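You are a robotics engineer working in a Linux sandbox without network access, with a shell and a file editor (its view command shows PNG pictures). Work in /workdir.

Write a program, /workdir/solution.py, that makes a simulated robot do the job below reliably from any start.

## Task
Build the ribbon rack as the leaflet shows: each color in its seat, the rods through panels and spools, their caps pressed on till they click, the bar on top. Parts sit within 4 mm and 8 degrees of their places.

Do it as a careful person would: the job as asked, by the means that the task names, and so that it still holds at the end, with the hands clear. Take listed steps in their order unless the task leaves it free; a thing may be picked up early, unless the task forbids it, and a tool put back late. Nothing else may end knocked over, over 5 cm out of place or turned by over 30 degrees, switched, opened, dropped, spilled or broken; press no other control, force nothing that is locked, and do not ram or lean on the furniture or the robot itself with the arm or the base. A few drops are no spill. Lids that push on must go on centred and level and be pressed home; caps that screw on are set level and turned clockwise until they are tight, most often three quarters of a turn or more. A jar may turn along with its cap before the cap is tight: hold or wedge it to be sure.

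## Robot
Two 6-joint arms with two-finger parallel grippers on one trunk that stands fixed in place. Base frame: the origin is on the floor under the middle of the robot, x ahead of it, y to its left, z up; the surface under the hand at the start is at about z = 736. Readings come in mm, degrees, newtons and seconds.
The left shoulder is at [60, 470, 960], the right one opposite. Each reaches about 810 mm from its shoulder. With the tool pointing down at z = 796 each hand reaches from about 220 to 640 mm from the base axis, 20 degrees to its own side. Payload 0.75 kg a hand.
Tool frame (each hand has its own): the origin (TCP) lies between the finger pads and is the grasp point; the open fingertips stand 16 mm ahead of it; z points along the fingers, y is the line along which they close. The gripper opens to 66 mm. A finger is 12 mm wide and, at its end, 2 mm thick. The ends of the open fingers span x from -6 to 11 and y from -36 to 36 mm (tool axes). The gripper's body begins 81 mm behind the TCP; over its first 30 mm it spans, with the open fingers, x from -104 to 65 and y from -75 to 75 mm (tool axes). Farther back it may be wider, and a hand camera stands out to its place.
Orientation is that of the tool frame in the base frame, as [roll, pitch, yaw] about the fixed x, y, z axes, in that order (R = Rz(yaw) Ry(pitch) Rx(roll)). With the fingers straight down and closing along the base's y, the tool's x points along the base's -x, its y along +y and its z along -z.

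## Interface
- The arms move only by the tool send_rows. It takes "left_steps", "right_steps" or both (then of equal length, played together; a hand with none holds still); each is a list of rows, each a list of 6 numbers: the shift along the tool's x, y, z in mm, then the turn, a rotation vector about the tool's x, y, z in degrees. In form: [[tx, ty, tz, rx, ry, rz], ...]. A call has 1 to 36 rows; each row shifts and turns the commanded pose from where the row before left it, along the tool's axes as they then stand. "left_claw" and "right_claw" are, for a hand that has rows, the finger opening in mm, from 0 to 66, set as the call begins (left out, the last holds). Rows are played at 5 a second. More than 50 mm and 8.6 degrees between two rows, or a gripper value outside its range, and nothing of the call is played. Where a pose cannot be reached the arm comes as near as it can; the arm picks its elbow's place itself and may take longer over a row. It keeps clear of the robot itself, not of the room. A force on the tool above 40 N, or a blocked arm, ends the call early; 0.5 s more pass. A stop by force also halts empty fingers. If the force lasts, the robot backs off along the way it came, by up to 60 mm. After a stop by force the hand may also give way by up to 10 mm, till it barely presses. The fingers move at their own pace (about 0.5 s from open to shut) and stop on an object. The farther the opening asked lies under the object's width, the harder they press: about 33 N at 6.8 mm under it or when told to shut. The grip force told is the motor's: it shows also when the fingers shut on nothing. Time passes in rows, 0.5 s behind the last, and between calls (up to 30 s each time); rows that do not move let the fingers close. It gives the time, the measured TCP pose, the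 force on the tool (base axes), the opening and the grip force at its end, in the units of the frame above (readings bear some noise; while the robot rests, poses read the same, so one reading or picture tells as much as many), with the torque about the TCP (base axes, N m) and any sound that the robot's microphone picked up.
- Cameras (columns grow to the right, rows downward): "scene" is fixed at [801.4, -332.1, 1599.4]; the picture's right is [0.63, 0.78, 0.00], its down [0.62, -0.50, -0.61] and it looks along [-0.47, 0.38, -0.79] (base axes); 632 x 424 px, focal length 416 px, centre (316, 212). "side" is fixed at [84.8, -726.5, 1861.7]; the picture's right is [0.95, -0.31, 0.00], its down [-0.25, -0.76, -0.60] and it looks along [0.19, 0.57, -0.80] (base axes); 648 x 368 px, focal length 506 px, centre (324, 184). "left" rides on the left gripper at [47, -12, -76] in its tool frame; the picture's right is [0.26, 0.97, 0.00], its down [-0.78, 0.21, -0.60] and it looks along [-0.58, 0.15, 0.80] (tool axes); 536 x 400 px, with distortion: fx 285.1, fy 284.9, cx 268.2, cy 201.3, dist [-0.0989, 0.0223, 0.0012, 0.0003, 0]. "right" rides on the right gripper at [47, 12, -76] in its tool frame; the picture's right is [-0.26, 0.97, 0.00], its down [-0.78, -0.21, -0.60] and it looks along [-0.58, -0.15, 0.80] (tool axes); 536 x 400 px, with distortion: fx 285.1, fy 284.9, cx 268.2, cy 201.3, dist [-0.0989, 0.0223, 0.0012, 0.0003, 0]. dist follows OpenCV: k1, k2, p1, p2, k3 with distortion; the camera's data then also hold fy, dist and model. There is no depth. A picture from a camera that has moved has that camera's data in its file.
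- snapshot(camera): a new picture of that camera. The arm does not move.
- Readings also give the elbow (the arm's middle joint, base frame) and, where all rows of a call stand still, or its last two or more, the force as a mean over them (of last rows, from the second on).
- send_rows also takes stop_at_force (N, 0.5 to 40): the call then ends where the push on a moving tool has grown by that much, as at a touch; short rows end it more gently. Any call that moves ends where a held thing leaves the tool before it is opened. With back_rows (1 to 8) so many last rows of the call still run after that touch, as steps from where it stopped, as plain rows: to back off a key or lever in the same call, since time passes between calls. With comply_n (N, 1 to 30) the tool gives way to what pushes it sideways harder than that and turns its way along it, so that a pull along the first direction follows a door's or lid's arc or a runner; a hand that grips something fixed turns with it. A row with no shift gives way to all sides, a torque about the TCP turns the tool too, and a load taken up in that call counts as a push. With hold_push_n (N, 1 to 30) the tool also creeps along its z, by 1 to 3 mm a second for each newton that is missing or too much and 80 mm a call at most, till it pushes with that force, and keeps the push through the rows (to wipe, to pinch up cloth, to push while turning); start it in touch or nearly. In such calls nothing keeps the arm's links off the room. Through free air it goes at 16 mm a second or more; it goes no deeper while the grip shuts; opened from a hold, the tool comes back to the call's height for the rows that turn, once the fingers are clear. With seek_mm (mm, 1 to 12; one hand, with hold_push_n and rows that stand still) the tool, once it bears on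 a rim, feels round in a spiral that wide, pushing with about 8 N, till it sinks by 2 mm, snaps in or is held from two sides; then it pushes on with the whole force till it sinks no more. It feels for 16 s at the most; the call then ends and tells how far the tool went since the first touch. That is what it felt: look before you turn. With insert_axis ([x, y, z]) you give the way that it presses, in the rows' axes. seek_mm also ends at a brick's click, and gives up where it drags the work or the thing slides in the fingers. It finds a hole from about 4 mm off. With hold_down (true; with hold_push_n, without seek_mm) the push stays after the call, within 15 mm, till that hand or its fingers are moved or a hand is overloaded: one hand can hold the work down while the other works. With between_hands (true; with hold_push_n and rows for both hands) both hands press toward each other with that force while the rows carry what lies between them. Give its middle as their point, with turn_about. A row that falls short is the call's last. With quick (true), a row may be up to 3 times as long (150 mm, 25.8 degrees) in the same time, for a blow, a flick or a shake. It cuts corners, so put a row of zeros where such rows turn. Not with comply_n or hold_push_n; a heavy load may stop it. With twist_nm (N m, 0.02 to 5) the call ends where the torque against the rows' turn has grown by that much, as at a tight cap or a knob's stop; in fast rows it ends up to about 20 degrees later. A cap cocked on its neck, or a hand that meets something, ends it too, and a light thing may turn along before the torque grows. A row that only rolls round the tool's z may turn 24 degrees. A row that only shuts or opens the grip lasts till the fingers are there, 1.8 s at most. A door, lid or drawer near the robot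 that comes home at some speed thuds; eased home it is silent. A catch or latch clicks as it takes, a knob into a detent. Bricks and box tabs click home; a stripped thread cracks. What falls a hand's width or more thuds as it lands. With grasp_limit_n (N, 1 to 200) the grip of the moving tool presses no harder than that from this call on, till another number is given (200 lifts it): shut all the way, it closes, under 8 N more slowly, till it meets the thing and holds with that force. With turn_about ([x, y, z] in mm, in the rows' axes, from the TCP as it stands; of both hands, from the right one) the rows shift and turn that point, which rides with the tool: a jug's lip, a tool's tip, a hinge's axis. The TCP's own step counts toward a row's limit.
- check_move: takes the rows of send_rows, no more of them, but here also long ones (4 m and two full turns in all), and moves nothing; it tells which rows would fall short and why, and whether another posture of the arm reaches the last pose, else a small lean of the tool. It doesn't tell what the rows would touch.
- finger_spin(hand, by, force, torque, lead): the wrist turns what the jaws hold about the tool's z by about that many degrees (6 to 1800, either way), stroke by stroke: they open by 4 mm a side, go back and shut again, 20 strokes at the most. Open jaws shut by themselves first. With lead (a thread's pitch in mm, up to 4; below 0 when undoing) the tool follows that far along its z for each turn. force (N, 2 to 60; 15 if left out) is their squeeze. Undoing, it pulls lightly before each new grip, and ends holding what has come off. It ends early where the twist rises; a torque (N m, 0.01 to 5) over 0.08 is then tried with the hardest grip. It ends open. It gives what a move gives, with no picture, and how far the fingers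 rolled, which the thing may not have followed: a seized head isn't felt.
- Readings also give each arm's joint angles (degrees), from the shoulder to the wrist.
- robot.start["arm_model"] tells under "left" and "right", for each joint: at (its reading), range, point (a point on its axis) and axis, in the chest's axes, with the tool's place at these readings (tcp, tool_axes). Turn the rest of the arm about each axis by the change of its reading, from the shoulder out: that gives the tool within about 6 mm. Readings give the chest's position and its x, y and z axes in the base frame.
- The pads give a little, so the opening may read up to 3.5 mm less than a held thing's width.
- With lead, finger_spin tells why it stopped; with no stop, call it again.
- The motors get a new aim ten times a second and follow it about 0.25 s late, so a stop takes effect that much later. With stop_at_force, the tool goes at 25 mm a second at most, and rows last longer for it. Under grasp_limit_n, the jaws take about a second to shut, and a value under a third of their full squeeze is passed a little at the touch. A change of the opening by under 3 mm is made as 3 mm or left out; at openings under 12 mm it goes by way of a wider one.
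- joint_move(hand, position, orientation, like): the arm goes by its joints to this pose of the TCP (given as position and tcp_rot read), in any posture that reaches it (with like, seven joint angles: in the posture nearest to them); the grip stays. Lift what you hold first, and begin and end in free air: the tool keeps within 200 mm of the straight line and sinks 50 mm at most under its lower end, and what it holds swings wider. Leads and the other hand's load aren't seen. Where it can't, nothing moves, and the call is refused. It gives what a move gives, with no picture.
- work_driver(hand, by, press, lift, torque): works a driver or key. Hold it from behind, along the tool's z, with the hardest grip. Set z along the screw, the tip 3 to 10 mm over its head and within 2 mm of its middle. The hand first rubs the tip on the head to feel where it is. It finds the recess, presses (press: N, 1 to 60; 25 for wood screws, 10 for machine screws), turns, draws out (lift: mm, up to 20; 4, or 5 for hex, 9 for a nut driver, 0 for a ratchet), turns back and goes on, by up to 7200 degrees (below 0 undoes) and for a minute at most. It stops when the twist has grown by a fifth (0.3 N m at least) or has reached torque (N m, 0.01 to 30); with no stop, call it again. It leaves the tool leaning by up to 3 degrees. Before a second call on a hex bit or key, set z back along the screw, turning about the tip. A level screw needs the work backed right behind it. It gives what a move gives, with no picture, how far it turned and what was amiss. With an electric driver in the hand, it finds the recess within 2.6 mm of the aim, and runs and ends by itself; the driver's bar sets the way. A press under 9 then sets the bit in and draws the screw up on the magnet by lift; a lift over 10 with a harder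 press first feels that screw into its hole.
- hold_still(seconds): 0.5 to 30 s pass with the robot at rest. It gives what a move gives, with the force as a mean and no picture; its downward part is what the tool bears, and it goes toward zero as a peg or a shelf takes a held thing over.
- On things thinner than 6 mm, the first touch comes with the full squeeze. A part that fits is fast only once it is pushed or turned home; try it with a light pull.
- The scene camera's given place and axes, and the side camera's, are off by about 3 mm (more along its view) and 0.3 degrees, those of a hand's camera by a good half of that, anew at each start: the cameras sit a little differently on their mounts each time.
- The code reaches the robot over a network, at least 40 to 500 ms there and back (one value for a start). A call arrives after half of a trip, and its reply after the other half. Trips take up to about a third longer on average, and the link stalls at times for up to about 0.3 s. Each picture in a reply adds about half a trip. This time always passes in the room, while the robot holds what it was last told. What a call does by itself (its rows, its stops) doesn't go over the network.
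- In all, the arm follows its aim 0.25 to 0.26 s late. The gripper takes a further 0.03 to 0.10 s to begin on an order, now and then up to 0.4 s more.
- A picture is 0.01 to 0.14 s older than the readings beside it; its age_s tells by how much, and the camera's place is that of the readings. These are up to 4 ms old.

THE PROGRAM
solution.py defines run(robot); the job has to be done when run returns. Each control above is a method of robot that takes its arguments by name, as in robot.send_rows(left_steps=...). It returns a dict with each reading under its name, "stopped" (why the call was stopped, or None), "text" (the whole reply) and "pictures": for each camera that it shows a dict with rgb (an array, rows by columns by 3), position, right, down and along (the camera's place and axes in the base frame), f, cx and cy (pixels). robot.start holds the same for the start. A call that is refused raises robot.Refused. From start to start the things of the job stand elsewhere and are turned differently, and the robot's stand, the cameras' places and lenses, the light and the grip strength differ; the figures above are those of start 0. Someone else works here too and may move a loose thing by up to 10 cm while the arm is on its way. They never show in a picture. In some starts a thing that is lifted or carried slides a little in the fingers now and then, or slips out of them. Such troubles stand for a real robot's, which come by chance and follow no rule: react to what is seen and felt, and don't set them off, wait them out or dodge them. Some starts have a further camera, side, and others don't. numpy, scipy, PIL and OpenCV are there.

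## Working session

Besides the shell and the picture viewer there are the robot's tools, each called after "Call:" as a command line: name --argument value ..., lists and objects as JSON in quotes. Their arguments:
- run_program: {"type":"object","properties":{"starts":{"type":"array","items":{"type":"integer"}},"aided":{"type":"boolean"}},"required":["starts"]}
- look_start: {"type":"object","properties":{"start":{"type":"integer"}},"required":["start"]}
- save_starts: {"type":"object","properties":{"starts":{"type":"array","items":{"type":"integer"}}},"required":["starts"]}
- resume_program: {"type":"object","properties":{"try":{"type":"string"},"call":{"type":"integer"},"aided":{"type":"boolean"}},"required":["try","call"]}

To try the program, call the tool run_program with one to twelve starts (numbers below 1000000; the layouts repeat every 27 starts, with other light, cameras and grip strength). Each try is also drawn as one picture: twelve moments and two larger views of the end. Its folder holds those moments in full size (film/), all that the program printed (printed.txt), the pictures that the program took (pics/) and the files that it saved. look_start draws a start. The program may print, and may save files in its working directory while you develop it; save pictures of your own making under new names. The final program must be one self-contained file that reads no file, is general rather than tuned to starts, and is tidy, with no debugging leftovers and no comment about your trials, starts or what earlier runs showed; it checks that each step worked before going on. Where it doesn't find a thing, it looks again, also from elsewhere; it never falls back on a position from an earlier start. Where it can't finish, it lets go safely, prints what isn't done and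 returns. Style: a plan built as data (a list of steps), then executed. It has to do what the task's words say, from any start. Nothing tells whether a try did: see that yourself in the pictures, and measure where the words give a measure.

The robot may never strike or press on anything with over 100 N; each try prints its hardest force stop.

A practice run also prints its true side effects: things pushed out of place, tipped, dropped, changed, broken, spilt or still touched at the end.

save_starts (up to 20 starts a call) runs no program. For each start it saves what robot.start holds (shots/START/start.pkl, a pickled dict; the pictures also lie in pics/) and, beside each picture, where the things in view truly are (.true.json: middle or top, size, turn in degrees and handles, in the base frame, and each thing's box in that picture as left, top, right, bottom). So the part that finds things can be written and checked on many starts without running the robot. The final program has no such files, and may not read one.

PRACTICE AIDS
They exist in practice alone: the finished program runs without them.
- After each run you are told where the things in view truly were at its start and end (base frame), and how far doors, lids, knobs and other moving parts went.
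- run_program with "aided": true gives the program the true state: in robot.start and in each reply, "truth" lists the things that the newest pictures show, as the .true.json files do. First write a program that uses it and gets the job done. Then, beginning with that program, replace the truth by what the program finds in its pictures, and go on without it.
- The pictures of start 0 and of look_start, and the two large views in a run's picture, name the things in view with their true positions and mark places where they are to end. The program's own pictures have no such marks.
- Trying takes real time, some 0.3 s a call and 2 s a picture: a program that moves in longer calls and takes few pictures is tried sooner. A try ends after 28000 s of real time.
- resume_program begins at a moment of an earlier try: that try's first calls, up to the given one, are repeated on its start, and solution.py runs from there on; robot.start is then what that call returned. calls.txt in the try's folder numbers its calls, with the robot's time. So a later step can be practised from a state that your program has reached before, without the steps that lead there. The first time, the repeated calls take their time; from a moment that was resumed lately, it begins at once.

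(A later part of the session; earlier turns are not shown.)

```bash
cd /workdir/dev && cat src/40_kin.py src/50_world.py src/60_sight.py
```

```text
# ---------------------------------------------------------------------------------------------------
# Kinematics

SIDE = dict(left=-1, right=1)
SHOULDER = dict(left=np.array([60, 470, 960.0]), right=np.array([60, -470, 960.0]))
LINKS = ((0, 0, 0), (0, 0, 0), (59.55, 0, 300), (0, 0, 200), (0, 0, 100), (0, 0, 199.75))
MASSES = ((1, 0.8, (20, 0, 200)), (2, 0.32, (0, 0, 100)), (3, 0.41, (0, 0, 50)), (4, 0.12, (0, 0, 45)),
          (5, 0.55, (-5, 0, -95)))  # link, kg, middle


def link_frames(hand, joints):
    """The frames of the six links (the last is the tool's) and the joints' axes, in the base frame."""
    pose, frames, axes = shift(*SHOULDER[hand]), [], []
    for link, axis, angle in zip(LINKS, (SIDE[hand] * Z, Y, Y, SIDE[hand] * Z, Y, SIDE[hand] * Z), joints):
        pose = pose @ shift(*link) @ turn(axis, angle)
        frames.append(pose)
        axes.append(pose[:3, :3] @ axis)
    return np.array(frames), np.array(axes)


def tool_pose(hand, joints):
    return link_frames(hand, joints)[0][-1]


def joint_twists(hand, joints):
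    """The motion in the base frame that a small turn of each joint makes, one column a joint."""
    frames, axes = link_frames(hand, joints)
    return np.c_[np.cross(frames[:, :3, 3], axes), axes].T


def gravity_torques(hand, joints):
    """What the arm's own weight does to each joint, in N m."""
    frames, axes = link_frames(hand, joints)
    torques = np.zeros(6)
    for link, mass, middle in MASSES:
        levers = apply(frames[link], middle) - frames[:link + 1, :3, 3]
        torques[:link + 1] += np.sum(axes[:link + 1] * np.cross(levers, -9.81e-3 * mass * Z), 1)
    return torques


def joints_for(hand, poses):
    """Joint angles for one tool pose or a stack of them. Out of reach, the elbow comes out stretched."""
    wrist = poses[..., :3, 3] - LINKS[5][2] * poses[..., :3, 2] - SHOULDER[hand]
    swing, out = np.arctan2(wrist[..., 1], wrist[..., 0]), np.hypot(wrist[..., 0], wrist[..., 1])
    upper, fore, crank = np.linalg.norm(LINKS[2]), LINKS[3][2] + LINKS[4][2], np.arctan2(LINKS[2][0], LINKS[2][2])
    bend = np.arccos(np.clip((np.sum(wrist ** 2, -1) - upper ** 2 - fore ** 2) / (2 * upper * fore), -1, 1))
    lift = np.arctan2(out, wrist[..., 2]) - np.arctan2(fore * np.sin(bend), upper + fore * np.cos(bend))
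    forearm = Rotation.from_euler("ZY", np.stack([swing, lift + bend], -1).reshape(-1, 2)).as_matrix()
    rest = np.swapaxes(forearm.reshape(poses[..., :3, :3].shape), -1, -2) @ poses[..., :3, :3]
    return np.stack([SIDE[hand] * swing, lift - crank, bend + crank,
                     SIDE[hand] * np.arctan2(rest[..., 1, 2], rest[..., 0, 2]),
                     np.arccos(np.clip(rest[..., 2, 2], -1, 1)),
                     SIDE[hand] * np.arctan2(rest[..., 2, 1], -rest[..., 2, 0])], -1)


# ---------------------------------------------------------------------------------------------------
# What is known about the room

def play(mm, degrees):
    """Spreads of a pose along and about its three axes, each given as one number or as three."""
    return np.r_[np.ones(3) * mm, np.ones(3) * DEG * degrees]


CAMERAS = ("left", "right", "scene", "side")
TABLE_HEIGHT = 740.0
ARM_ERROR = np.array([1.3, 1.3, 1.3, 3.5, 3, 3.5, 0.15, 0.2]) * DEG  # joints' zeros; sag per N m of two joints
SEATED = play(0.4, 0.6)
HAND_SLACK, HAND_RATTLE = play(1.2, 0.35), play(0.35, 0.12)


class World:
    """A tree of frames with one Kalman filter over all of them and over the errors of both arms."""

    def __init__(self):
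        names = ["table", *HANDS, *(f"{camera} camera" for camera in CAMERAS), *SHAPES]
        self.slot = {name: np.arange(6) + 6 * number for number, name in enumerate(names)}
        self.arm_slot = {hand: np.arange(8) + 6 * len(names) + 8 * number for number, hand in enumerate(HANDS)}
        self.covariance = np.diag(np.r_[np.zeros(6 * len(names)), ARM_ERROR, ARM_ERROR] ** 2)
        self.arm_error = {hand: np.zeros(8) for hand in HANDS}
        self.parent, self.local, self.joints, self.opening = {}, {}, {}, {}
        self.put("table", None, shift(z=TABLE_HEIGHT), play((0, 0, 10), 0))
        for hand in HANDS:
            self.put(hand, None, np.eye(4), HAND_SLACK)
        for holder, parts in PACKING.items():
            for part, pose in parts.items():
                self.put(part, holder, pose, SEATED)

    def copy(self):
        return copy.deepcopy(self)

    def become(self, other):
        vars(self).update(vars(other.copy()))

    def put(self, name, parent, local, spread):
        """Places a frame anew, forgetting what was known about it."""
        self.parent[name], self.local[name] = parent, local
        self.covariance[self.slot[name]] = self.covariance[:, self.slot[name]] = 0
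        self.loosen(name, spread)

    def forget(self, name):
        """Marks a thing as lost. Its local pose then tells where over the table it was last."""
        if name in self.parent:
            self.local[name] = self.pose(name, "table")
            del self.parent[name]

    def swap(self, one, another):
        """Lets two parts of the same shape trade their names."""
        for table in (self.slot, self.parent, self.local):
            table[one], table[another] = table[another], table[one]

    def loosen(self, name, spread, about=np.eye(4)):
        """Allows for a motion of that spread, in the axes of a pose that is given in the frame."""
        root = adjoint(about) * spread
        self.covariance[np.ix_(self.slot[name], self.slot[name])] += root @ root.T

    def jostle(self, name, mm):
        """Allows for a thing on the table having been pushed by about so much."""
        if self.parent.get(name) == "table":
            level = inverse(self.local[name]) @ shift(*self.local[name][:3, 3])
            self.loosen(name, play((mm, mm, 0), (0, 0, 0.6 * mm)), level)

    def waver(self):
        """Allows for some of the fits so far having been wrong."""
        self.loosen("table", play((0, 0, 1), 0))
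        for name in SHAPES:
            self.jostle(name, 4)
        for slot in self.arm_slot.values():
            self.covariance[slot, slot] += (ARM_ERROR / 4) ** 2

    def lineage(self, name):
        """The frame and those that carry it; empty if its place is not known."""
        line = []
        while name in self.parent:
            line.append(name)
            name = self.parent[name]
        return line if name is None else []

    def things(self, within=None):
        """The things whose place is known, or those of them that a frame carries (itself included)."""
        return [name for name in SHAPES if (within or name) in self.lineage(name)]

    def shape(self, name):
        return finger_shape(round(self.opening[name], 1)) if name in HANDS else SHAPES[name]

    def _error_terms(self, hand, joints):
        return np.c_[np.eye(6), np.diag(gravity_torques(hand, joints))[:, 1:3]]

    def true_joints(self, hand, readings):
        return readings + self._error_terms(hand, readings) @ self.arm_error[hand]

    def readings_for(self, hand, pose):
        """The joint readings at which the tool truly has that pose."""
        true = joints_for(hand, pose @ inverse(self.local[hand]))
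        readings = true.copy()
        for _ in range(2):
            readings += true - self.true_joints(hand, readings)
        return readings

    def pose(self, name, seen_from=None):
        pose = np.eye(4)
        for frame in self.lineage(name):
            pose = self.local[frame] @ pose
            if frame in HANDS:
                pose = tool_pose(frame, self.true_joints(frame, self.joints[frame])) @ pose
        return inverse(self.pose(seen_from)) @ pose if seen_from else pose

    def slopes(self, name):
        """How the frame moves in the base frame with each of the filter's unknowns."""
        slopes = np.zeros((6, len(self.covariance)))
        for frame in self.lineage(name):
            slopes[:, self.slot[frame]] = adjoint(self.pose(frame))
            if frame in HANDS:
                twists = joint_twists(frame, self.true_joints(frame, self.joints[frame]))
                slopes[:, self.arm_slot[frame]] = twists @ self._error_terms(frame, self.joints[frame])
        return slopes

    def _relative_slopes(self, name, other):
        return adjoint(inverse(self.pose(name))) @ (self.slopes(name) - self.slopes(other))

    def doubt(self, name, other):
        """The spread in mm of a frame's place as seen from another."""
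        slopes = self._relative_slopes(name, other)[:3]
        return np.sqrt(np.trace(slopes @ self.covariance @ slopes.T))

    def _redefine(self, name, rows):
        change = np.eye(len(self.covariance))
        change[self.slot[name]] = rows
        self.covariance = change @ self.covariance @ change.T

    def hand_over(self, name, parent, symmetry=np.eye(4)):
        """From now on the thing moves with that parent. Its frame may be turned by one of its symmetries."""
        self._redefine(name, adjoint(inverse(symmetry)) @ self._relative_slopes(name, parent))
        self.local[name] = self.pose(name, parent) @ symmetry
        self.parent[name] = parent

    def read_arm(self, hand, joints, opening):
        """Takes new readings. The farther the arm went, the less of the hand's known slack still holds."""
        way = np.linalg.norm(joints - self.joints.get(hand, joints))
        self.joints[hand], self.opening[hand] = joints, opening
        if way > 0.25 * DEG:
            kept = np.exp(-way / (60 * DEG))
            self._redefine(hand, kept * np.eye(len(self.covariance))[self.slot[hand]])
            self.local[hand] = from_step(kept * step_between(np.eye(4), self.local[hand]))
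            self.loosen(hand, np.sqrt((1 - kept ** 2) * HAND_SLACK ** 2 + HAND_RATTLE ** 2))

    def correct(self, step):
        for name in self.local:
            self.local[name] = self.local[name] @ from_step(step[self.slot[name]])
        for hand in HANDS:
            self.arm_error[hand] = self.arm_error[hand] + step[self.arm_slot[hand]]

    def modes(self, slopes):
        """Independent changes of the unknowns, each of one spread, that span what those slopes can show."""
        values, vectors = np.linalg.eigh(slopes @ self.covariance @ slopes.T)
        shown = values > 1e-5
        return self.covariance @ slopes.T @ vectors[:, shown] / np.sqrt(values[shown])

    def learn(self, modes, information):
        eye = np.eye(len(information))
        self.covariance = self.covariance - modes @ (eye - np.linalg.inv(eye + information)) @ modes.T

    def tie(self, name, other, pose, spread):
        """Takes in that the frame has that pose in the other one, to within that spread."""
        slopes = self._relative_slopes(name, other) / spread[:, None]
        modes = self.modes(slopes)
        pull = slopes @ modes
        miss = step_between(self.pose(name, other), pose) / spread
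        self.correct(modes @ np.linalg.solve(np.eye(modes.shape[1]) + pull.T @ pull, pull.T @ miss))
        self.learn(modes, pull.T @ pull)


# ---------------------------------------------------------------------------------------------------
# Seeing

WORK_AREA = np.array([[170, -750], [760, 1000]])
TONES = np.array([[1, 1, 1], [1, 0, -1], [-1, 2, -1]]) / [[3], [2], [4]]  # brightness and two kinds of hue
# The share of an outline that a picture bears out, the share that is in view, the weight of the edges that agree.
Fit = collections.namedtuple("Fit", "match in_view evidence world")


def in_work_area(points):
    return np.all((points[..., :2] > WORK_AREA[0]) & (points[..., :2] < WORK_AREA[1]), -1)


def grid(low, high, step):
    return np.stack(np.meshgrid(np.arange(low[0], high[0], step), np.arange(low[1], high[1], step)), -1)


TABLE_SPOTS = np.insert(grid(*WORK_AREA, 10).reshape(-1, 2), 2, 0, axis=1)
SPOT_TREE = KDTree(TABLE_SPOTS)


def spots_under(name, pose):
    """Which of TABLE_SPOTS lie under a thing in that pose on the table, or next to it."""
    sides = ConvexHull(apply(pose, SHAPES[name].corners)[:, :2]).equations
    return np.all(TABLE_SPOTS[:, :2] @ sides[:, :2].T + sides[:, 2] < 10, 1)


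def fair_shares(stuffs):
    """Weights for samples that give small patches of a colour a say."""
    weights = np.bincount(stuffs)[stuffs] ** -0.5
    return weights / weights.sum()


def surface_samples(pieces, random):
    """Points, normals and stuffs on (shape, pose) pieces that stand on the table, and on the table round them."""
    corners = np.vstack([apply(pose, shape.corners) for shape, pose in pieces])
    middle, size = (corners.min(0) + corners.max(0)) / 2, np.linalg.norm(np.ptp(corners, axis=0)) / 2 + 20
    rays = unit(np.insert(grid((-size, -size), (size, size), 2.5), 2, 3000, axis=-1))
    flat, found = rays.reshape(-1, 3), []
    for slant, side in ((45, 45), (45, 135), (45, 225), (45, 315), (0, 0)):
        eye = shift(*middle) @ turn(Z, side * DEG) @ turn(X, np.pi - slant * DEG) @ shift(z=-3000)
        depth, owner, stuff, normal = cast([(shape, inverse(eye) @ pose) for shape, pose in pieces], flat)
        depth[owner < 0] = eye[2, 3] / flat[owner < 0, 2]
        samples = np.c_[apply(eye, flat * depth[:, None]), normal @ eye[:3, :3].T + np.outer(owner < 0, Z), stuff]
        found.append(samples[(owner >= 0) & np.isin(stuff, PAINTED)])
    away = cv2.distanceTransform((owner < 0).reshape(rays.shape[:2]).astype(np.uint8), cv2.DIST_L2, 3).ravel()
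    found, around = np.vstack(found), samples[(away > 2) & (away < 6)]
    chosen = np.vstack([random.choice(found, 130, p=fair_shares(found[:, 6].astype(int))), random.choice(around, 50)])
    return chosen[:, :3], chosen[:, 3:6], chosen[:, 6].astype(int)


class Sight:
    """Compares one picture with a world, and corrects the world by it."""

    def __init__(self, camera, picture):
        self.frame, self.picture = f"{camera} camera", picture
        self.random = np.random.default_rng(0)
        self.likeness = None

    def _scene(self, world):
        names = [*HANDS, *world.things()]
        to_camera = inverse(world.pose(self.frame))
        return names, [(world.shape(name), to_camera @ world.pose(name)) for name in names]

    def _outline(self, world, wanted):
        """The outline of the wanted things, which of them each point belongs to, and the points' weights."""
        names, scene = self._scene(world)
        numbers = [names.index(name) for name in wanted]
        outline = Outline(self.picture, scene, numbers, spacing=3)
        member = np.argmax(outline.owner[:, None] == numbers, 1)
        weight = np.where(outline.bold, 0.15, 0.05)
        return outline, member, weight / np.maximum(1, np.bincount(member, weight, len(wanted)) / 25)[member]

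    def _window(self, world, names, margin=0):
        """The corners of the part of the picture that those things lie in."""
        pixels = np.vstack([self.picture.project(apply(world.pose(name, self.frame), world.shape(name).corners))
                            for name in names])
        return np.clip([pixels.min(0) - margin, pixels.max(0) + margin], 0, self.picture.size - 1)

    def fit(self, world, wanted):
        """Lays the wanted things' outlines on the picture's edges."""
        wanted = [name for name in wanted if np.ptp(self._window(world, [name]), axis=0).min() > 2]
        if not wanted:
            return
        own = world.slopes(self.frame)
        to_camera = adjoint(inverse(world.pose(self.frame)))
        motions = np.array([to_camera @ (world.slopes(name) - own) for name in wanted])
        modes = world.modes(np.vstack(motions * np.repeat([1, 100], 3)[:, None]))
        motions, step, information = motions @ modes, np.zeros(modes.shape[1]), None
        for attempt in range(4):
            outline, member, weight = self._outline(world, wanted)
            if len(member) < 12:
                break
            slopes = np.einsum("ni,nij->nj", outline.slopes(), motions[member])
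            spread = np.percentile(np.linalg.norm(slopes, axis=1), 80) if attempt == 0 else 1.5
            offsets, worth = outline.search(int(np.clip(3 * spread, 5, 60)))
            offsets += (slopes @ step)[:, None]
            if spread > 2:
                better, information, _ = best_step(slopes, offsets, worth, weight, self.random)
            else:
                better, information, _ = settle(slopes, offsets, worth, weight, step, spread + 0.5)
            world.correct(modes @ (better - step))
            moved, step = np.abs(slopes @ (better - step)).max(), better
            if moved < 1.5:
                break
        if information is not None:
            world.learn(modes, information)

    def edge_match(self, world, wanted):
        """How well the picture bears out the things' outlines."""
        outline, _, weight = self._outline(world, wanted)
        if not outline.outer.any():
            return Fit(0, 0, 0, world)
        offsets, worth = outline.search(4)
        votes = np.sum(worth * np.exp(-0.5 * (offsets / 1.1) ** 2), 1)
        matched = np.minimum(1, votes / np.where(outline.bold, 0.7, 0.4))
        return Fit(np.average(matched, weights=weight * outline.outer), outline.share_in_view, matched @ weight, world)

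    def tried_fit(self, world, name, spread, about=np.eye(4), start=np.zeros(6)):
        """Fits a thing with all on it in a copy of the world, after a step and a loosening in the axes of a pose."""
        trial = world.copy()
        trial.local[name] = trial.local[name] @ about @ from_step(start) @ inverse(about)
        trial.loosen(name, spread, about)
        self.fit(trial, trial.things(name))
        return self.edge_match(trial, trial.things(name))

    def _on_level(self, world, pixels, height):
        """Where rays through the pixels meet the level of that height, in the table's frame."""
        eye = world.pose(self.frame, "table")
        rays = self.picture.rays(pixels) @ eye[:3, :3].T
        return eye[:3, 3] + rays * (eye[2, 3] - height) / np.maximum(-rays[..., 2:], 1e-3)

    def _light(self, world):
        """The colour that the table would have at each pixel, shadows included."""
        pixels = grid((4, 4), self.picture.size, 8)
        owner = cast(self._scene(world)[1], self.picture.rays(pixels.reshape(-1, 2)))[1].reshape(pixels.shape[:2])
        beside = cv2.dilate((owner >= len(HANDS)).astype(np.uint8), np.ones((7, 7))) > 0
        region = (beside if beside.sum() > 300 else in_work_area(self._on_level(world, pixels, 0))) & (owner < 0)
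        seen = self.picture.colours(pixels) + 1
        sample = seen[region | ~region.any()]
        usual = np.median(sample[sample[:, 2] >= 0.65 * np.percentile(sample[:, 2], 90)], 0)
        shade = np.log(seen / usual)
        grey = np.all(np.abs(shade @ TONES.T + (0.25, 0, 0)) < (0.5, 0.1, 0.05), 2) & (owner < 0)
        sums = cv2.GaussianBlur(np.insert(shade, 3, 1, axis=2) * grey[..., None], (0, 0), 4)
        return usual * np.exp(cv2.resize(sums[..., :3] / (sums[..., 3:] + 0.05), self.picture.size.tolist()))

    def _likeness(self, world):
        """For each stuff, a map from 0 to 1 of how much each pixel looks like it."""
        if self.likeness is None:
            relative = self.picture.rgb / self._light(world)
            tones = (np.log(relative * TABLE_LEVEL + DARK_LEVEL) @ TONES.T).astype(np.float32)
            costs = []
            for stuff, tone in zip(STUFFS, LOG_COLOURS @ TONES.T):
                hue = np.linalg.norm(tone[1:])
                spread = np.array([0.25 if stuff == "table" else 0.4, 0.04 + 0.22 * hue, 0.025 + 0.08 * hue])
                costs.append((tones - tone.astype(np.float32)) ** 2 @ (0.5 / spread ** 2) + np.log(spread.prod()))
            self.likeness = np.exp(np.minimum(np.min(costs, 0), -1.0) - costs).astype(np.float32)
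            for stuff, alike in (("white", "paper"), ("table", "white"), ("paper", "table")):
                own = self.likeness[STUFFS.index(stuff)]
                np.maximum(own, 0.9 * self.likeness[STUFFS.index(alike)], out=own)
        return self.likeness

    def colour_match(self, world, wanted):
        """How well the things' colours are where they should be, and how bare the table is round them (0 to 1)."""
        names, scene = self._scene(world)
        low, high = self._window(world, wanted, margin=10).astype(int)
        stride = 1 + int(np.sqrt(np.prod(high - low)) / 70)
        pixels = grid(low, high + 1, stride)
        _, owner, stuff, _ = cast(scene, self.picture.rays(pixels.reshape(-1, 2)))
        likeness = self._likeness(world)[stuff, pixels[..., 1].ravel(), pixels[..., 0].ravel()]
        own = np.isin(owner, [names.index(name) for name in wanted])
        away = cv2.distanceTransform((~own).reshape(pixels.shape[:2]).astype(np.uint8), cv2.DIST_L2, 3).ravel()
        own &= np.isin(stuff, PAINTED)
        around = (owner < 0) & (away > 2.5 / stride) & (away < 6 / stride + 1)
        return (likeness[own] @ fair_shares(stuff[own]) if own.any() else 0.0,
                likeness[around].mean() if around.any() else 1.0)

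    def bareness(self, world):
        """For each of TABLE_SPOTS: above 0 if it looks like the bare table, below 0 if not, 0 if it is out of sight."""
        pixels = self.picture.project(apply(world.pose("table", self.frame), TABLE_SPOTS))
        nearest = np.clip(pixels + 0.5, 0, self.picture.size - 1).astype(int)
        in_sight = self.picture.shows(pixels) & (cast(self._scene(world)[1], self.picture.rays(nearest))[1] < 0)
        return in_sight * (cv2.blur(self._likeness(world)[TABLE], (3, 3))[nearest[:, 1], nearest[:, 0]] - 0.6)

    def likely_places(self, world, pieces, odds):
        """Up to three poses on the table for pieces that are not yet in the world, given odds for TABLE_SPOTS."""
        points, normals, stuffs = surface_samples(pieces, self.random)
        inside = stuffs != TABLE
        pixels = grid((0, 0), self.picture.size, 3)
        likeness, eye = self._likeness(world), world.pose(self.frame, "table")
        _, owner, stuff, _ = cast(self._scene(world)[1], self.picture.rays(pixels.reshape(-1, 2)))
        as_expected = likeness[stuff, pixels[..., 1].ravel(), pixels[..., 0].ravel()] > 0.1
        taken = ((owner >= 0) & (as_expected | (owner < len(HANDS)))).reshape(pixels.shape[:2])

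        def scores(places):
            turns = Rotation.from_rotvec(places[:, 2:] * Z).as_matrix().transpose(0, 2, 1)
            at = points @ turns + (places * (1, 1, 0))[:, None]
            facing = np.maximum(np.sum(normals @ turns * unit(eye[:3, 3] - at[:, :1]), -1), 1e-3)
            seen = self.picture.project(apply(inverse(eye), at))
            column, row = np.clip(seen + 0.5, 0, self.picture.size - 1).astype(int).transpose(2, 0, 1)
            good = np.where(self.picture.shows(seen) & ~taken[row // 3, column // 3],
                            likeness[stuffs, row, column], np.where(inside, 0.2, 0.7))
            return (np.average(good[:, inside], 1, facing[:, inside]) * (0.1 + 0.9 * good[:, ~inside].mean(1) ** 2)
                    * in_work_area(places) * odds[SPOT_TREE.query(places * (1, 1, 0))[1]])

        def turned_round(places):
            across = points[:, 0].min() + points[:, 0].max()
            return places + np.c_[across * np.cos(places[:, 2]), across * np.sin(places[:, 2]), [np.pi] * len(places)]

        seeds = []
        for sample in np.flatnonzero(inside)[:24]:
            spots = self._on_level(world, pixels, points[sample, 2])
            worth = likeness[stuffs[sample], ::3, ::3] ** 2 * (in_work_area(spots) & ~taken) + 1e-9
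            spots = self.random.choice(spots.reshape(-1, 3), 300, p=worth.ravel() / worth.sum())
            turns = Rotation.from_rotvec(self.random.uniform(-np.pi, np.pi, (300, 1)) * Z)
            seeds.append(np.c_[(spots - turns.apply(points[sample]))[:, :2], turns.as_rotvec()[:, 2]])
        places, lever = np.vstack(seeds), np.array([1, 1, np.abs(points[:, :2]).max()])
        values = scores(places)
        for count, scatter in ((400, 14), (300, 10), (200, 8), (100, 6), (100, 4), (60, 3)):
            places = places[np.argsort(-values)[:count]]
            places[count // 2:] = turned_round(places[:count // 2])
            tries = places + np.insert(self.random.normal(0, scatter, (9, count, 3)), 0, 0, axis=0) / lever
            tried = scores(tries.reshape(-1, 3)).reshape(10, count)
            places, values = tries[tried.argmax(0), np.arange(count)], tried.max(0)
        best = []
        while len(best) < 3 and values.max() > 0.15:
            place = places[values.argmax()]
            best.append(shift(*place[:2]) @ turn(Z, place[2]))
            values[(np.linalg.norm((places - place)[:, :2], axis=1) < 35) & (np.cos(places[:, 2] - place[2]) > 0.8)] = 0
        return best

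    def supposing(self, world, name, pose, propped=False):
        """A copy of the world that has the thing in about that pose on the table, or propped up over it."""
        guess = world.copy()
        guess.put(name, "table", pose, play(0, 0))
        guess.loosen(name, play((80, 80, 0), (0, 0, 20)) + propped * play(12 * Z, (12, 12, 0)),
                     inverse(pose) @ shift(*pose[:3, 3]))
        guess.tie(name, self.frame, guess.pose(name, self.frame), play(12, 8))
        return guess

    def guesses(self, world, name, restings, homes, odds):
        """Copies of the world that have the thing somewhere on the table, or in one of its (holder, pose) homes."""
        for resting in restings:
            pieces = [(SHAPES[name], resting)] + [(SHAPES[part], resting @ world.local[part])
                                                  for part in SHAPES if world.parent.get(part) == name]
            for place in self.likely_places(world, pieces, odds):
                yield self.supposing(world, name, place @ resting)
        for (holder, pose), spread in itertools.product(homes, (SEATED, play(4, 6))):
            if world.lineage(holder):
                guess = world.copy()
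                guess.put(name, holder, pose, free_play(name, spread))
                yield guess

    def judge(self, guess, name):
        """Fits a thing in a guessed world, and tells how well the picture bears it out (0 to 1)."""
        self.fit(guess, guess.things(name))
        edges, in_view, *_ = self.edge_match(guess, guess.things(name))
        colours, bare = self.colour_match(guess, guess.things(name))
        return edges * colours * (bare ** 2 * in_view if guess.parent[name] == "table" else min(1, 3 * in_view))
```

```bash
cd /workdir/dev && cat src/70_drive.py src/72_reach.py src/75_body.py src/80_moves.py
```

```text
# ---------------------------------------------------------------------------------------------------
# Driving the soft joints

GIVE = np.array([0.68, 0.25, 0.25, 1.1, 0.5, 3.0]) * DEG  # per N m
SAG = np.array([0, 0.17, 0.15, 1.4, 0.85, 0]) * DEG  # per N m of the arm's own weight
FRICTION = np.array([0.28, 0.34, 0.43, 0.13, 0.12, 0.3]) * DEG  # lead that a joint needs to move
FRICTION_BY_LOAD = np.array([0, 0.06, 0, 0, 0, 0]) * DEG
LEAST_TURN = np.array([0.05, 0.04, 0.05, 0.1, 0.08, 0.15]) * DEG
AIM_SCATTER = play(0.4, 0.12)  # by which the robot misses a commanded pose, anew with each move
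ROW_SHIFT, ROW_TURN, MOST_ROWS = 48.0, 8.3 * DEG, 36
STILL = [0.0] * 6


class Drive:
    """Turns wanted joint readings into rows, and learns by how much a command has to lead each joint."""

    def __init__(self, hand, joints):
        self.hand = hand
        self.leads = np.zeros(12)  # further leads: to one side, and to the side that a joint moves to
        self.covariance = np.diag(np.repeat([0.12 * DEG, 0.08 * DEG], 6) ** 2)
        self.lose_track(joints)

    def _command_for(self, joints, torques=0.0):
        weight = gravity_torques(self.hand, joints)
        friction = FRICTION + FRICTION_BY_LOAD * np.abs(weight) + self.leads[6:]
        return tool_pose(self.hand, joints - SAG * weight + self.leads[:6] + self.way * friction + GIVE * torques)

    def lose_track(self, joints):
        """The robot has set the commanded pose itself, so it can only be guessed."""
        self.way, self.aim, self.turned_at = np.zeros(6), joints, joints
        self.command, self.exact = self._command_for(joints), False

    def rows(self, start, path, torques=0.0):
        """Rows along a path of joint readings. The first one only takes up the joints' friction."""
        torques = np.broadcast_to(torques, (len(path) + 1, 6))
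        ahead = path[min(1, len(path) - 1)] - start
        self.way = np.where(np.abs(ahead) > LEAST_TURN, 0.75 * np.sign(ahead), 0.4 * np.sign(self.way))
        self.aim = self.turned_at = start
        rows = self._rows_to(self._command_for(start, torques[0]))
        for joints, load in zip(path, torques[1:]):
            side = np.sign(joints - self.aim)
            way = np.where(np.abs(joints - self.aim) > LEAST_TURN, side, self.way)
            self.turned_at = np.where(way == self.way, self.turned_at, self.aim)
            self.way, self.aim = way, np.where(way == side, joints, self.aim)
            rows += self._rows_to(self._command_for(self.aim, load))
        return rows

    def _rows_to(self, pose):
        distance, angle = gap_between(self.command, pose)
        rows = []
        for left in range(int(max(distance / ROW_SHIFT, angle / ROW_TURN)) + 1, 0, -1):
            step = step_between(self.command, pose) / left
            rows.append(np.r_[step[:3].round(1), (step[3:] / DEG).round(2)].tolist())
            self.command = self.command @ from_step(rows[-1] * play(1, 1))
        return rows

    def learn(self, start, reached):
        """After a move through free air: corrects the leads by how far the driven joints fell short."""
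        drift = min(1, 0.015 + np.linalg.norm(reached - start) / (60 * DEG))
        self.covariance += np.diag(np.repeat([0.15 * DEG, 0.05 * DEG], 6) ** 2) * drift
        root = np.linalg.pinv(joint_twists(self.hand, reached)) @ adjoint(tool_pose(self.hand, reached)) * AIM_SCATTER
        scatter = np.sum(root ** 2, 1)
        sticking = 2 * scatter ** 2 / (scatter + (self.aim - self.turned_at) ** 2)
        noise = root @ root.T + np.diag(sticking + (0.04 * DEG) ** 2)
        driven = np.abs(self.way) == 1
        slopes = np.c_[np.eye(6), np.diag(self.way)][driven]
        spread = self.covariance @ slopes.T
        gain = spread @ np.linalg.inv(slopes @ spread + noise[np.ix_(driven, driven)])
        self.leads = np.clip(self.leads + gain @ (self.aim - reached)[driven], -0.3 * DEG, 0.3 * DEG)
        self.covariance -= gain @ spread.T


def paced(hand, waypoints, pace):
    """Joint angles along the waypoints, about pace mm apart, and closer together toward both ends."""
    poses = [tool_pose(hand, joints) for joints in waypoints]
    gaps = np.array([gap_between(a, b) for a, b in zip(poses, poses[1:])])
    lengths = np.c_[gaps * (1, 260), 200 * np.abs(np.diff(waypoints, axis=0))].max(1)
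    marks = np.r_[0, np.cumsum(lengths / pace + 1e-9)]
    count = int(marks[-1] + min(2.5, marks[-1])) + 1
    strides = np.minimum(np.minimum(np.arange(1, count + 1) / 2, np.arange(count, 0, -1) ** 1.5 / 8), 1)
    at = np.cumsum(strides) * marks[-1] / strides.sum()
    return np.stack([np.interp(at, marks, angles) for angles in np.transpose(waypoints)], 1)


# ---------------------------------------------------------------------------------------------------
# What a hand can reach, and how

JOINT_RANGE = np.array([[-120, -60, 22, -165, 9, -166], [120, 66, 170, 165, 120, 166]]) * DEG
EASY_MARGIN = np.array([10, 8, 38, 40, 22, 25]) * DEG
PLATFORM = Shape([box((-200, 185), (-620, 620), (865, 915), "bulk")])
HAND_BULK = Shape([box((-14, 16), (-35, 35), (-20, 16), "bulk"), box((-32, 33), (-55, 55), (-72, -20), "bulk"),
                   box((-104, 65), (-75, 75), (-135, -72), "bulk"), box((-45, 40), (-40, 40), (-240, -135), "bulk")])
FOREARM_BULK = Shape([box((-40, 40), (-40, 40), (-40, 300), "bulk")])


def hand_balls(opening):
    """Spheres (x, y, z, radius) round the gripper, in the tool's axes; roomier away from the fingertips."""
    finger = [(0, 0.5, 16, 0), (9, 0.5, 16, 0), (-2, 5, 3, 4), (9, 5, 3, 4), (-5, 10, -12, 7), (8, 10, -12, 7),
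              (-11, 13, -27, 11), (12, 13, -27, 11), (-21, 15, -42, 14), (21, 15, -42, 14), (0, 18, -60, 26)]
    return np.array([(x, side * (opening / 2 + y), z, radius) for x, y, z, radius in finger for side in (-1, 1)]
                    + [(x, y, -85, 22) for x in (-10, 12) for y in (-62, -31, 0, 31, 62)]
                    + [(-12, 0, -120, 45), (-5, 0, -160, 48), (0, 0, -200, 55), (-78, 0, -108, 46), (50, 0, -82, 28)])


def part_balls(shape, pose):
    """Points (as spheres without radius) that fill the box round a shape."""
    axes = [np.linspace(low, high, 2 + int((high - low) / 22)) for low, high in zip(shape.corners.min(0),
                                                                                    shape.corners.max(0))]
    return np.insert(apply(pose, list(itertools.product(*axes))), 3, 0, axis=1)


def clearance(tools, balls, obstacles, floor):
    """For each tool pose, how far (40 mm at most) its spheres stay from the table and from (shape, pose) things."""
    middles = balls[:, :3] @ tools[:, :3, :3].transpose(0, 2, 1) + tools[:, None, :3, 3]
    radii = np.broadcast_to(balls[:, 3], middles.shape[:2])
    gaps = np.minimum(middles[..., 2] - floor - radii, 40)
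    for shape, pose in obstacles:
        local = apply(inverse(pose), middles)
        outside = np.maximum(0, np.maximum(shape.corners.min(0) - local, local - shape.corners.max(0)))
        rough = np.linalg.norm(outside, axis=-1)
        near = rough - radii < gaps
        if near.any():
            exact = np.min([(local[near] @ solid.normals.T - solid.offsets).max(1) for solid in shape.solids], 0)
            exact = np.where(rough[near] > 0, np.maximum(exact, rough[near]), exact)
            gaps[near] = np.minimum(gaps[near], exact - radii[near])
    return gaps.min(1)


def strain(hand, tools):
    """A cost for coming near the joints' limits, a stretched elbow or a straight wrist; infinite beyond."""
    joints = joints_for(hand, tools)
    margin = np.minimum(joints - JOINT_RANGE[0], JOINT_RANGE[1] - joints) / EASY_MARGIN
    return np.where(margin.min(-1) < 0, np.inf, 4 * np.sum(np.maximum(0, 1 - margin) ** 2, -1)
                    + 0.06 * joints[..., 5] ** 2 + 0.1 * joints[..., 3] ** 2)


def grips(points, leans, best_lean, depth, across=0):
    """Tool poses on a part, each with its cost. The fingertips reach by depth past one of the points.

    The fingers close along y, turned about z by across. A positive lean lowers the camera's side.
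    """
    choices = list(itertools.product(points, leans))
    return (np.array([shift(*point[:3]) @ turn(Z, across * DEG) @ turn(Y, np.pi - lean * DEG)
                      @ shift(-3, 0, depth - abs(lean) / 20 - 16) for point, lean in choices]),
            np.array([point[3] + ((lean - best_lean) / 55) ** 2 for point, lean in choices]))


SPINS = np.array([turn(X, angle * DEG) for angle in range(0, 360, 6)])
ENDS = np.array([np.eye(4), turn(Z, np.pi)])
ROLLS = np.array([shift(y=6 * np.sign(angle)) @ turn(X, -angle * DEG) @ shift(y=-6 * np.sign(angle) - angle / 8)
                  for angle in range(-32, 33, 8)])  # by which slanting fingers roll the bar as they shut on it

# Per kind of part: its width between the fingers, the opening to approach it with, its symmetries and grips.
Handling = collections.namedtuple("Handling", "width opening symmetries grips grip_costs")
HANDLING = dict(
    spool=Handling(45, 64, (SPINS[:, None] @ ENDS).reshape(-1, 4, 4), *grips([(0, 0, 0, 0)], range(-54, 51, 8), -10, 8.5)),
    panel=Handling(10, 28, ENDS, *grips([(0, 0, 52, 0), (0, -26, 63, 0.5), (0, 26, 63, 0.5)],
                                        range(-64, 65, 8), 0, 12, across=90)),
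    rod=Handling(22, 40, SPINS, *grips([(-10, 0, 0, 0)], range(18, 55, 4), 34, 8.5)),
    cap=Handling(21.6, 31, SPINS, *grips([(1.5, 0, 0, 0)], range(-46, 55, 4), 34, 4, across=180)),
    base=Handling(40.6, 54, ENDS, *grips([(0, y, PLATE_TOP + 7.3, 0) for y in (-ROW_Y, ROW_Y)], range(-6, 7, 6), 0, 4.5)),
    bar=Handling(12, 30, ENDS, *grips([(x, 0, 11, (x / 55) ** 2) for x in (-80, -46, -23, 0, 23, 46, 80)],
                                      range(-64, 65, 8), 10, 5)))


def side_grips(facing, points, depth):
    """Like grips, from the side that faces up when a part has fallen over. The points depend on the lean."""
    choices = [(point, lean, flip) for lean in range(-32, 33, 8) for point in points(lean) for flip in (0, 1)]
    return (np.array([shift(*point) @ facing @ turn(Y, np.pi - lean * DEG) @ ENDS[flip]
                      @ shift(-4, 0, depth - abs(lean) / 20 - 16) for point, lean, flip in choices]),
            np.array([(lean / 40) ** 2 + flip / 2 for _, lean, flip in choices]))


FALLEN_HANDLING = dict(
    panel=Handling(50, 64, ENDS, *side_grips(turn(Y, -90 * DEG), lambda lean: [(0, 0, min(0, lean) / 7 - 9.5)], 3.5)),
    bar=Handling(18, 36, ENDS, *side_grips(turn(X, 90 * DEG), lambda lean: [(-45, 0, 9), (45, 0, 9)], 4)))


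def has_fallen(name, up):
    """Whether a part lies on one of the faces that it is held by, if that direction in it points up."""
    return kind_of(name) in FALLEN_HANDLING and abs(HANDLING[kind_of(name)].grips[0, :3, 1] @ up) > 0.65


def handling_for(name, tool):
    """How a part is handled by a tool in that pose on it."""
    return (FALLEN_HANDLING if has_fallen(name, -tool[:3, 2]) else HANDLING)[kind_of(name)]


def free_play(name, spread):
    """The spread without the turn about a round part's own axis, which neither shows nor matters."""
    return spread * (1, 1, 1, kind_of(name) not in ROUND, 1, 1)


HELD_UP = 11.0  # how far short a hand never falls in free air
BASE_WEIGHT = 3.0  # the other parts are too light to matter


class Body:
    """The robot's arms and cameras, and the world that their readings keep up to date."""

    def __init__(self, robot):
        self.robot, self.world, self.clicked = robot, World(), False
        self.cameras = [camera for camera in CAMERAS if camera in robot.start["pictures"]]
        self.bareness = np.zeros(len(TABLE_SPOTS))  # above 0 where nothing unknown stands
        self._read(robot.start)
        self.drives = {hand: Drive(hand, self.world.joints[hand]) for hand in HANDS}
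        for camera in self.cameras:
            sight = Sight(camera, Picture(robot.start["pictures"][camera]))
            if camera in HANDS:
                mount = inverse(self.world.pose(camera)) @ sight.picture.told_pose
                self.world.put(sight.frame, camera, mount, play((1.8, 1.8, 2.6), 0.2))
                sight.fit(self.world, [camera])
            else:
                self.world.put(sight.frame, None, sight.picture.told_pose, play((3, 3, 6), 0.35))

    def _listen(self, reply):
        self.clicked |= any(sound in str(reply.get("heard")) for sound in ("snap", "click"))
        return reply

    def _read(self, reply):
        self.reply = self._listen(reply)
        for hand in HANDS:
            pose = shift(*reply[f"{hand}_position"])
            pose[:3, :3] = Rotation.from_euler("xyz", reply[f"{hand}_tcp_rot"], degrees=True).as_matrix()
            joints = np.delete(reply[f"{hand}_joint angles"], 2) * DEG
            slopes = (adjoint(inverse(pose)) @ joint_twists(hand, joints))[:3]
            joints += np.linalg.pinv(slopes) @ step_between(tool_pose(hand, joints), pose)[:3]
            self.world.read_arm(hand, joints, reply[f"{hand}_gripper_width"])

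    def snapshot(self, camera):
        return Sight(camera, Picture(self._listen(self.robot.snapshot(camera=camera))["pictures"][camera]))

    def send(self, rows, **claws):
        """Plays the rows of one hand or of both."""
        count = max(map(len, rows.values()))
        for first in range(0, count, MOST_ROWS):
            steps = {f"{hand}_steps": (own + [STILL] * (count - len(own)))[first:first + MOST_ROWS]
                     for hand, own in rows.items()}
            try:
                self._read(self.robot.send_rows(**steps, **{f"{hand}_claw": float(claws[hand]) for hand in claws}))
                fault = self.reply["stopped"] or ("out of reach" if "out of reach" in self.reply["text"] else None)
            except self.robot.Refused as refusal:
                fault = refusal
            if fault:
                for hand in rows:
                    self.drives[hand].lose_track(self.world.joints[hand])
                raise Trouble(f"a move was cut short: {fault}")

    def torques(self, hand, readings, force):
        """The joints' torques in N m by which the fingertips exert a force."""
        joints = self.world.true_joints(hand, readings)
        moment = np.cross(apply(tool_pose(hand, joints), 10 * Z), force)
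        return joint_twists(hand, joints).T @ np.r_[force, moment] / 1000

    def follow(self, hand, waypoints, pace, claw=None, touching=False):
        """Moves through joint readings."""
        drive, start = self.drives[hand], self.world.joints[hand]
        path, load = paced(hand, [start, *waypoints], pace), BASE_WEIGHT * Z * ("base" in self.world.things(hand))
        self.send({hand: drive.rows(start, path, [self.torques(hand, joints, load) for joints in (start, *path)])},
                  **({} if claw is None else {hand: claw}))
        began, aimed, ended = (tool_pose(hand, joints)[:3, 3]
                               for joints in (start, waypoints[-1], self.world.joints[hand]))
        if not touching and np.linalg.norm(aimed - ended) > HELD_UP:
< truncated lines 264-276 >
...rix(drive.command[:3, :3]).as_euler("xyz", degrees=True)
            with contextlib.suppress(self.robot.Refused):
                self._read(self.robot.joint_move(hand=hand, position=drive.command[:3, 3].tolist(),
                                                 orientation=angles.tolist(), like=self.reply[f"{hand}_joint angles"]))
                drive.exact = True


# ---------------------------------------------------------------------------------------------------
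# Moving and looking

FAST, STEADY, SLOW = 32.0, 12.0, 4.0  # mm a row
HOVER, LIFT, STAND_OFF = 60.0, 45.0, 30.0  # before a part that is taken, over its holder, before its seat
RUN_UP, LEAST_RUN, WIDE_OPEN = 16.0, 0.4 * DEG, 66.0
WELL_MATCHED, EVIDENT, HALF_MATCHED, UNMATCHED, CLEARLY_BETTER = 0.75, 0.55, 0.48, 0.22, 0.18
SLIDE, FAR_SLIDE = play((4, 0.5, 4), (3, 8, 3)), play((11, 0.3, 11), (1, 13, 1))  # between the fingers
LOOKOUTS = [(280, 200, 20, -12), (280, 280, -40, -12), (280, 360, 0, -12), (300, 450, 50, -5), (340, 200, -30, 0),
            (400, 330, -35, 0), (330, 560, 30, -12), (440, 380, -15, -10)]  # x, y outward, turn outward, lean
PARKING = (300, 440, 0, 0)
SEARCH_ORDER = ["stand", "second tray", "base", "cradle", "first tray", "bar",
                *(part for parts in PACKING.values() for part in parts)]
CONVINCING = collections.defaultdict(lambda: 0.35, stand=0.5, base=0.55, cradle=0.5, bar=0.42)
RESTING = collections.defaultdict(
    lambda: [np.eye(4)],
    spool=[shift(z=23), shift(z=11.1) @ turn(Y, 90 * DEG)],
    cap=[shift(z=11), shift(z=8.5) @ turn(Y, 90 * DEG), shift(z=8.5) @ turn(Y, -90 * DEG)],
    rod=[shift(z=11) @ turn(Y, 2.4 * DEG)],
    panel=[shift(z=TENON_LENGTH), shift(z=5) @ turn(Y, 90 * DEG)],
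    bar=[np.eye(4), shift(z=6) @ turn(X, 90 * DEG)])


def lookout(hand, x, y, yaw, lean):
    return shift(x, -SIDE[hand] * y, 1060) @ turn(Z, -SIDE[hand] * yaw * DEG) @ turn(Y, np.pi - lean * DEG)


def other(hand):
    return HANDS[hand == "left"]


class Mover(Body):
    """Brings hands, and what they hold, to where they are wanted, by sight."""

    def room(self, hand, tools, balls, without=()):
        """How far spheres that ride on the tool stay from everything else, for each tool pose."""
        world = self.world
        obstacles = [(SHAPES[name], world.pose(name)) for name in world.things()
                     if not {hand, *without} & set(world.lineage(name))] + [(PLATFORM, np.eye(4))]
        if other(hand) not in without:
            obstacles += [(HAND_BULK, world.pose(other(hand))),
                          (FOREARM_BULK, link_frames(other(hand), world.joints[other(hand)])[0][2])]
        return clearance(tools, balls, obstacles, world.pose("table")[2, 3])

    def _line(self, hand, start, goal):
        step = step_between(start, goal)
        count = 1 + int(np.linalg.norm(step[:3]) / 10)
        return [np.clip(self.world.readings_for(hand, start @ from_step(step * share)),
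                        JOINT_RANGE[0] - 4 * DEG, JOINT_RANGE[1] + 4 * DEG) for share in np.arange(1, count + 1) / count]

    def slide(self, hand, goal, pace=STEADY, **how):
        """Moves the tool along a straight line."""
        self.follow(hand, self._line(hand, self.world.pose(hand), goal), pace, **how)

    def travel(self, hand, goal):
        """Swings the tool to a pose in free air, as high as it takes to pass over everything. Empty fingers open."""
        world, start = self.world, self.world.pose(hand)
        load = world.things(hand)
        balls = np.vstack([hand_balls(world.opening[hand] if load else WIDE_OPEN)]
                          + [part_balls(SHAPES[name], world.pose(name, hand)) for name in load])
        routes = []
        for height in world.pose("table")[2, 3] + np.arange(80 if load else 130, 330, 25):
            up, over = (shift(z=max(0, height - pose[2, 3])) @ pose for pose in (start, goal))
            rise, fall = self._line(hand, start, up), self._line(hand, over, over) + self._line(hand, over, goal)
            swing = list(np.linspace(rise[-1], fall[0], 24))
            tools = np.array([tool_pose(hand, world.true_joints(hand, joints)) for joints in swing])
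            routes.append((self.room(hand, tools, balls).min(), rise + swing + fall))
            if routes[-1][0] > 22:
                break
        self.regain_track(hand)
        for name in load:
            world.loosen(name, free_play(name, play(1, 1.5)))
        self.follow(hand, max(routes, key=lambda route: route[0])[1], FAST, None if load else WIDE_OPEN)

    def park(self, hand):
        if gap_between(self.world.pose(hand), lookout(hand, *PARKING))[0] > 50:
            self.travel(hand, lookout(hand, *PARKING))

    def approach(self, hand, goal, way, **how):
        """Comes to a tool pose from one side, by a run-up in which every joint turns and so takes up its friction."""
        end = self.world.readings_for(hand, goal)
        run = end - self.world.readings_for(hand, shift(*RUN_UP * way) @ goal)
        run = np.where(run < -LEAST_RUN / 5, -1, 1) * np.maximum(np.abs(run), LEAST_RUN)
        self.follow(hand, [end - run, end], STEADY, **how)

    def align(self, hand, goal, way, frame, points, tolerance):
        """Approaches a tool pose till some points, given in a frame that rides on the tool, are where it wants them."""
        blocked = 0
        for attempt in range(6):
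            self.approach(hand, goal, way)
            miss = apply(inverse(goal @ frame) @ self.world.pose(hand) @ frame, points) - points
            note("  align", np.abs(miss).max(0), miss.mean(0))
            if np.all(np.abs(miss) < np.multiply(tolerance, 1 + attempt / 5)):
                return
            blocked += np.abs(miss).max() > 4.5
            if blocked == 3:
                raise Trouble(f"something is in the {hand} hand's way")

    def insist(self, sight, name, small, large):
        """Fits a thing, allowing for a small motion or else for a large one. If neither will do, it is lost."""
        best = near = sight.tried_fit(self.world, name, free_play(name, small))
        if near.match < WELL_MATCHED and near.in_view > 0.1:
            unsure = self.world.copy()
            if name in PACKING:
                unsure.waver()
            far = sight.tried_fit(unsure, name, free_play(name, large))
            if far.match > max(near.match, UNMATCHED) + CLEARLY_BETTER and far.evidence > 1.3 * near.evidence:
                best = far
        note("   pursue", name, np.array([near.match, best.match]), best.in_view, step_between(self.world.pose(name, sight.frame), best.world.pose(name, sight.frame)) / play(1, 1))
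        misleading = name == "bar" and near.match < HALF_MATCHED  # its long edges match anywhere along them
        if best.match > UNMATCHED and not misleading:
            self.world.become(best.world)
        elif best.in_view > 0.2:
            self.world.forget(name)
            raise Trouble(f"the {name} is not where it was")

    def fit_evident(self, sight, names):
        """Fits those of the things that stand on the table and that the picture shows beyond doubt."""
        for name in names:
            if self.world.parent[name] == "table":
                fit = sight.tried_fit(self.world, name, play(0, 0))
                if fit.match > EVIDENT and fit.in_view > min(0.7, self.world.doubt(name, sight.frame) / 30):
                    self.world.become(fit.world)

    def fit_held(self, sight, name):
        """Fits a held part. The worse it matches, the farther it is sought along the fingers' faces."""
        pads = self.world.pose(self.world.parent[name], name) @ shift(z=10)
        best = near = sight.tried_fit(self.world, name, play(0.15, 0.2), pads)
        for number, spread in enumerate([SLIDE, FAR_SLIDE] + [SLIDE] * 20):
            if best.match > (WELL_MATCHED if number < 2 else UNMATCHED + CLEARLY_BETTER) or near.in_view < 0.1:
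                break
            far = sight.tried_fit(self.world, name, spread, pads, sight.random.normal(0, FAR_SLIDE) * (number >= 2))
            if far.match > max(best.match, max(near.match, UNMATCHED) + CLEARLY_BETTER):
                best = far
        note("   pursue", name, np.array([near.match, best.match, number]), best.in_view, step_between(self.world.pose(name, sight.frame), best.world.pose(name, sight.frame)) / play(1, 1))
        if best.match > UNMATCHED:
            self.world.become(best.world)

    def fit_tilt(self, sight, name):
        """Fits a held part anew, from many tilts about the line along which the fingers close."""
        pads, angles = self.world.pose(self.world.parent[name], name) @ shift(z=10), np.linspace(-12, 12, 21)
        fits = [sight.tried_fit(self.world, name, play(0.7, 0.7), pads, play(0, angle * Y)) for angle in angles]
        best = np.argmax([fit.match for fit in fits] - 0.004 * np.abs(angles))
        note("   tilt", np.array([fit.match for fit in fits]), step_between(self.world.local[name], fits[best].world.local[name]) / play(1, 1))
        self.world.become(fits[best].world)

    def look(self, hand, *focus):
        """Corrects the world by a hand's picture: first what the hand holds, then the focus, then the rest."""
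        sight, world = self.snapshot(hand), self.world
        main = dict.fromkeys(world.lineage(name)[-2] for name in (*world.things(hand), *focus) if name != "table")
        for name in main:
            if world.parent[name] in HANDS:
                self.fit_held(sight, name)
            else:
                self.insist(sight, name, play(0, 0), play((8, 8, 0), (0, 0, 5)) if name in PACKING else play(8, 15))
        self.fit_evident(sight, [name for name in world.things() if name not in main])
        return sight

    def watch(self, hand, point, best_view):
        """Brings an empty hand to where its camera has a good view of a point. False if there is no such place.

        A view is given by its turn from the hand's own side toward the robot's, its lean and its distance.
        """
        views = np.array(list(itertools.product(range(-60, 91, 15), range(5, 66, 10), range(130, 260, 30))))
        tools = np.array([shift(*point) @ turn(Z, (90 - side) * SIDE[hand] * DEG) @ turn(Y, np.pi - lean * DEG)
                          @ shift(0.35 * distance, 0, -distance) for side, lean, distance in views])
        costs = strain(hand, tools) + np.sum(((views - best_view) / (50, 30, 100)) ** 2, 1)
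        costs[self.room(hand, tools, hand_balls(WIDE_OPEN)) < 35] = np.inf
        note("watch", views[costs.argmin()], costs.min())
        if np.isfinite(costs.min()):
            self.travel(hand, tools[costs.argmin()])
        return np.isfinite(costs.min())

    def rummage(self, sights, name, guesses):
        """Varies guesses at a part that may lie on other things. Gives the best, if two pictures bear it out."""
        shape, random = SHAPES[name], np.random.default_rng(0)
        others = [(SHAPES[thing], self.world.pose(thing, "table")) for thing in self.world.things()]

        def rated(guess):
            fits = [(sight.edge_match(guess, [name]), sight.colour_match(guess, [name])[0]) for sight in sights]
            qualities = sorted(edges.match * colours * min(1, 1.5 * edges.in_view) for edges, colours in fits)
            sunk = -clearance(guess.pose(name, "table")[None], np.insert(shape.corners, 3, 0, axis=1), others, 0)[0]
            return np.mean(qualities[-2:]) - 0.02 * max(0, sunk - 4) * (guess.parent[name] == "table"), guess

        pool = sorted(map(rated, guesses), key=lambda entry: -entry[0])
        for sight in sights * (120 // len(sights)):
            if pool[0][0] > 0.65:
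                break
            pose = pool[int(random.exponential(3)) % len(pool)][1].pose(name, "table")
            middle, eye = apply(pose, shape.corners.mean(0)), self.world.pose(random.choice(sights).frame, "table")
            moved = unit(eye[:3, 3] - middle) * max(random.normal(0, 15), 5 - middle[2]) + random.normal(0, (6, 6, 0))
            varied = shift(*middle + moved) @ turn(Z, random.standard_cauchy() * 20 * DEG) @ shift(*-middle) @ pose
            guess = sight.supposing(self.world, name, varied, propped=True)
            sight.fit(guess, [name])
            pool = sorted([*pool, rated(guess)], key=lambda entry: -entry[0])
        note("rummage", name, pool[0][0], len(pool), pool[0][1].pose(name)[:3, 3], pool[0][1].pose(name)[2, :3])
        return pool[0][1] if pool[0][0] > 0.5 else None

    def spot(self, sights, name, strictness):
        """Puts a thing into the world if the pictures show it."""
        world, odds = self.world, np.ones(len(TABLE_SPOTS))
        homes = [(holder, parts[name]) for holder, parts in PACKING.items() if name in parts]
        astray = name in SEATS and name in world.local
        if astray:  # likely near where it was, unless it rolls, and not on the clutter
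            homes.append(("base", SEATS[name].pose))
            away = np.linalg.norm((TABLE_SPOTS - world.local[name][:3, 3])[:, :2], axis=1)
            odds = np.clip(1.8 - away / 150, 0.6 if kind_of(name) in ROUND else 0.3, 1) / (1 + (self.bareness < 0))
        restings = RESTING[kind_of(name)][:None if astray else 1]
        guesses = [(sight.judge(guess, name), guess, sight) for sight in sights
                   for guess in sight.guesses(world, name, restings, homes, odds)]
        quality, found, source = max(guesses, key=lambda guess: guess[0], default=(0, None, None))
        note("search", name, strictness, np.round(sorted(g[0] for g in guesses)[::-1][:6], 2), source and source.frame)
        if guesses and quality < strictness * CONVINCING[kind_of(name)]:
            found, source = astray and self.rummage(sights, name, [guess for _, guess, _ in guesses]), None
        if found:
            world.become(found)
            self.bareness[spots_under(name, world.pose(name, "table")) & (name in PACKING)] = np.inf
            for sight in sights:
                if sight is not source:
                    self.fit_evident(sight, [name])

    def search(self, names, if_seen=()):
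        """Finds things on the table, looking from one lookout after the other."""
        world = self.world
        for number, place in enumerate(LOOKOUTS):
            for hand in HANDS:
                self.travel(hand, lookout(hand, *place))
            sights = [self.snapshot(camera) for camera in reversed(self.cameras)]
            for sight in sights:
                self.fit_evident(sight, world.things())
            for name in (*names, *if_seen):
                if not world.lineage(name):
                    self.spot(sights, name, min(1, 1.2 - number / 12))
            self.bareness += sum(sight.bareness(world) for sight in sights[-len(HANDS):])
            if all(world.lineage(name) for name in names) and (number >= 2 or not if_seen):
                return
        raise Trouble("cannot find the " + ", ".join(name for name in names if not world.lineage(name)))
```

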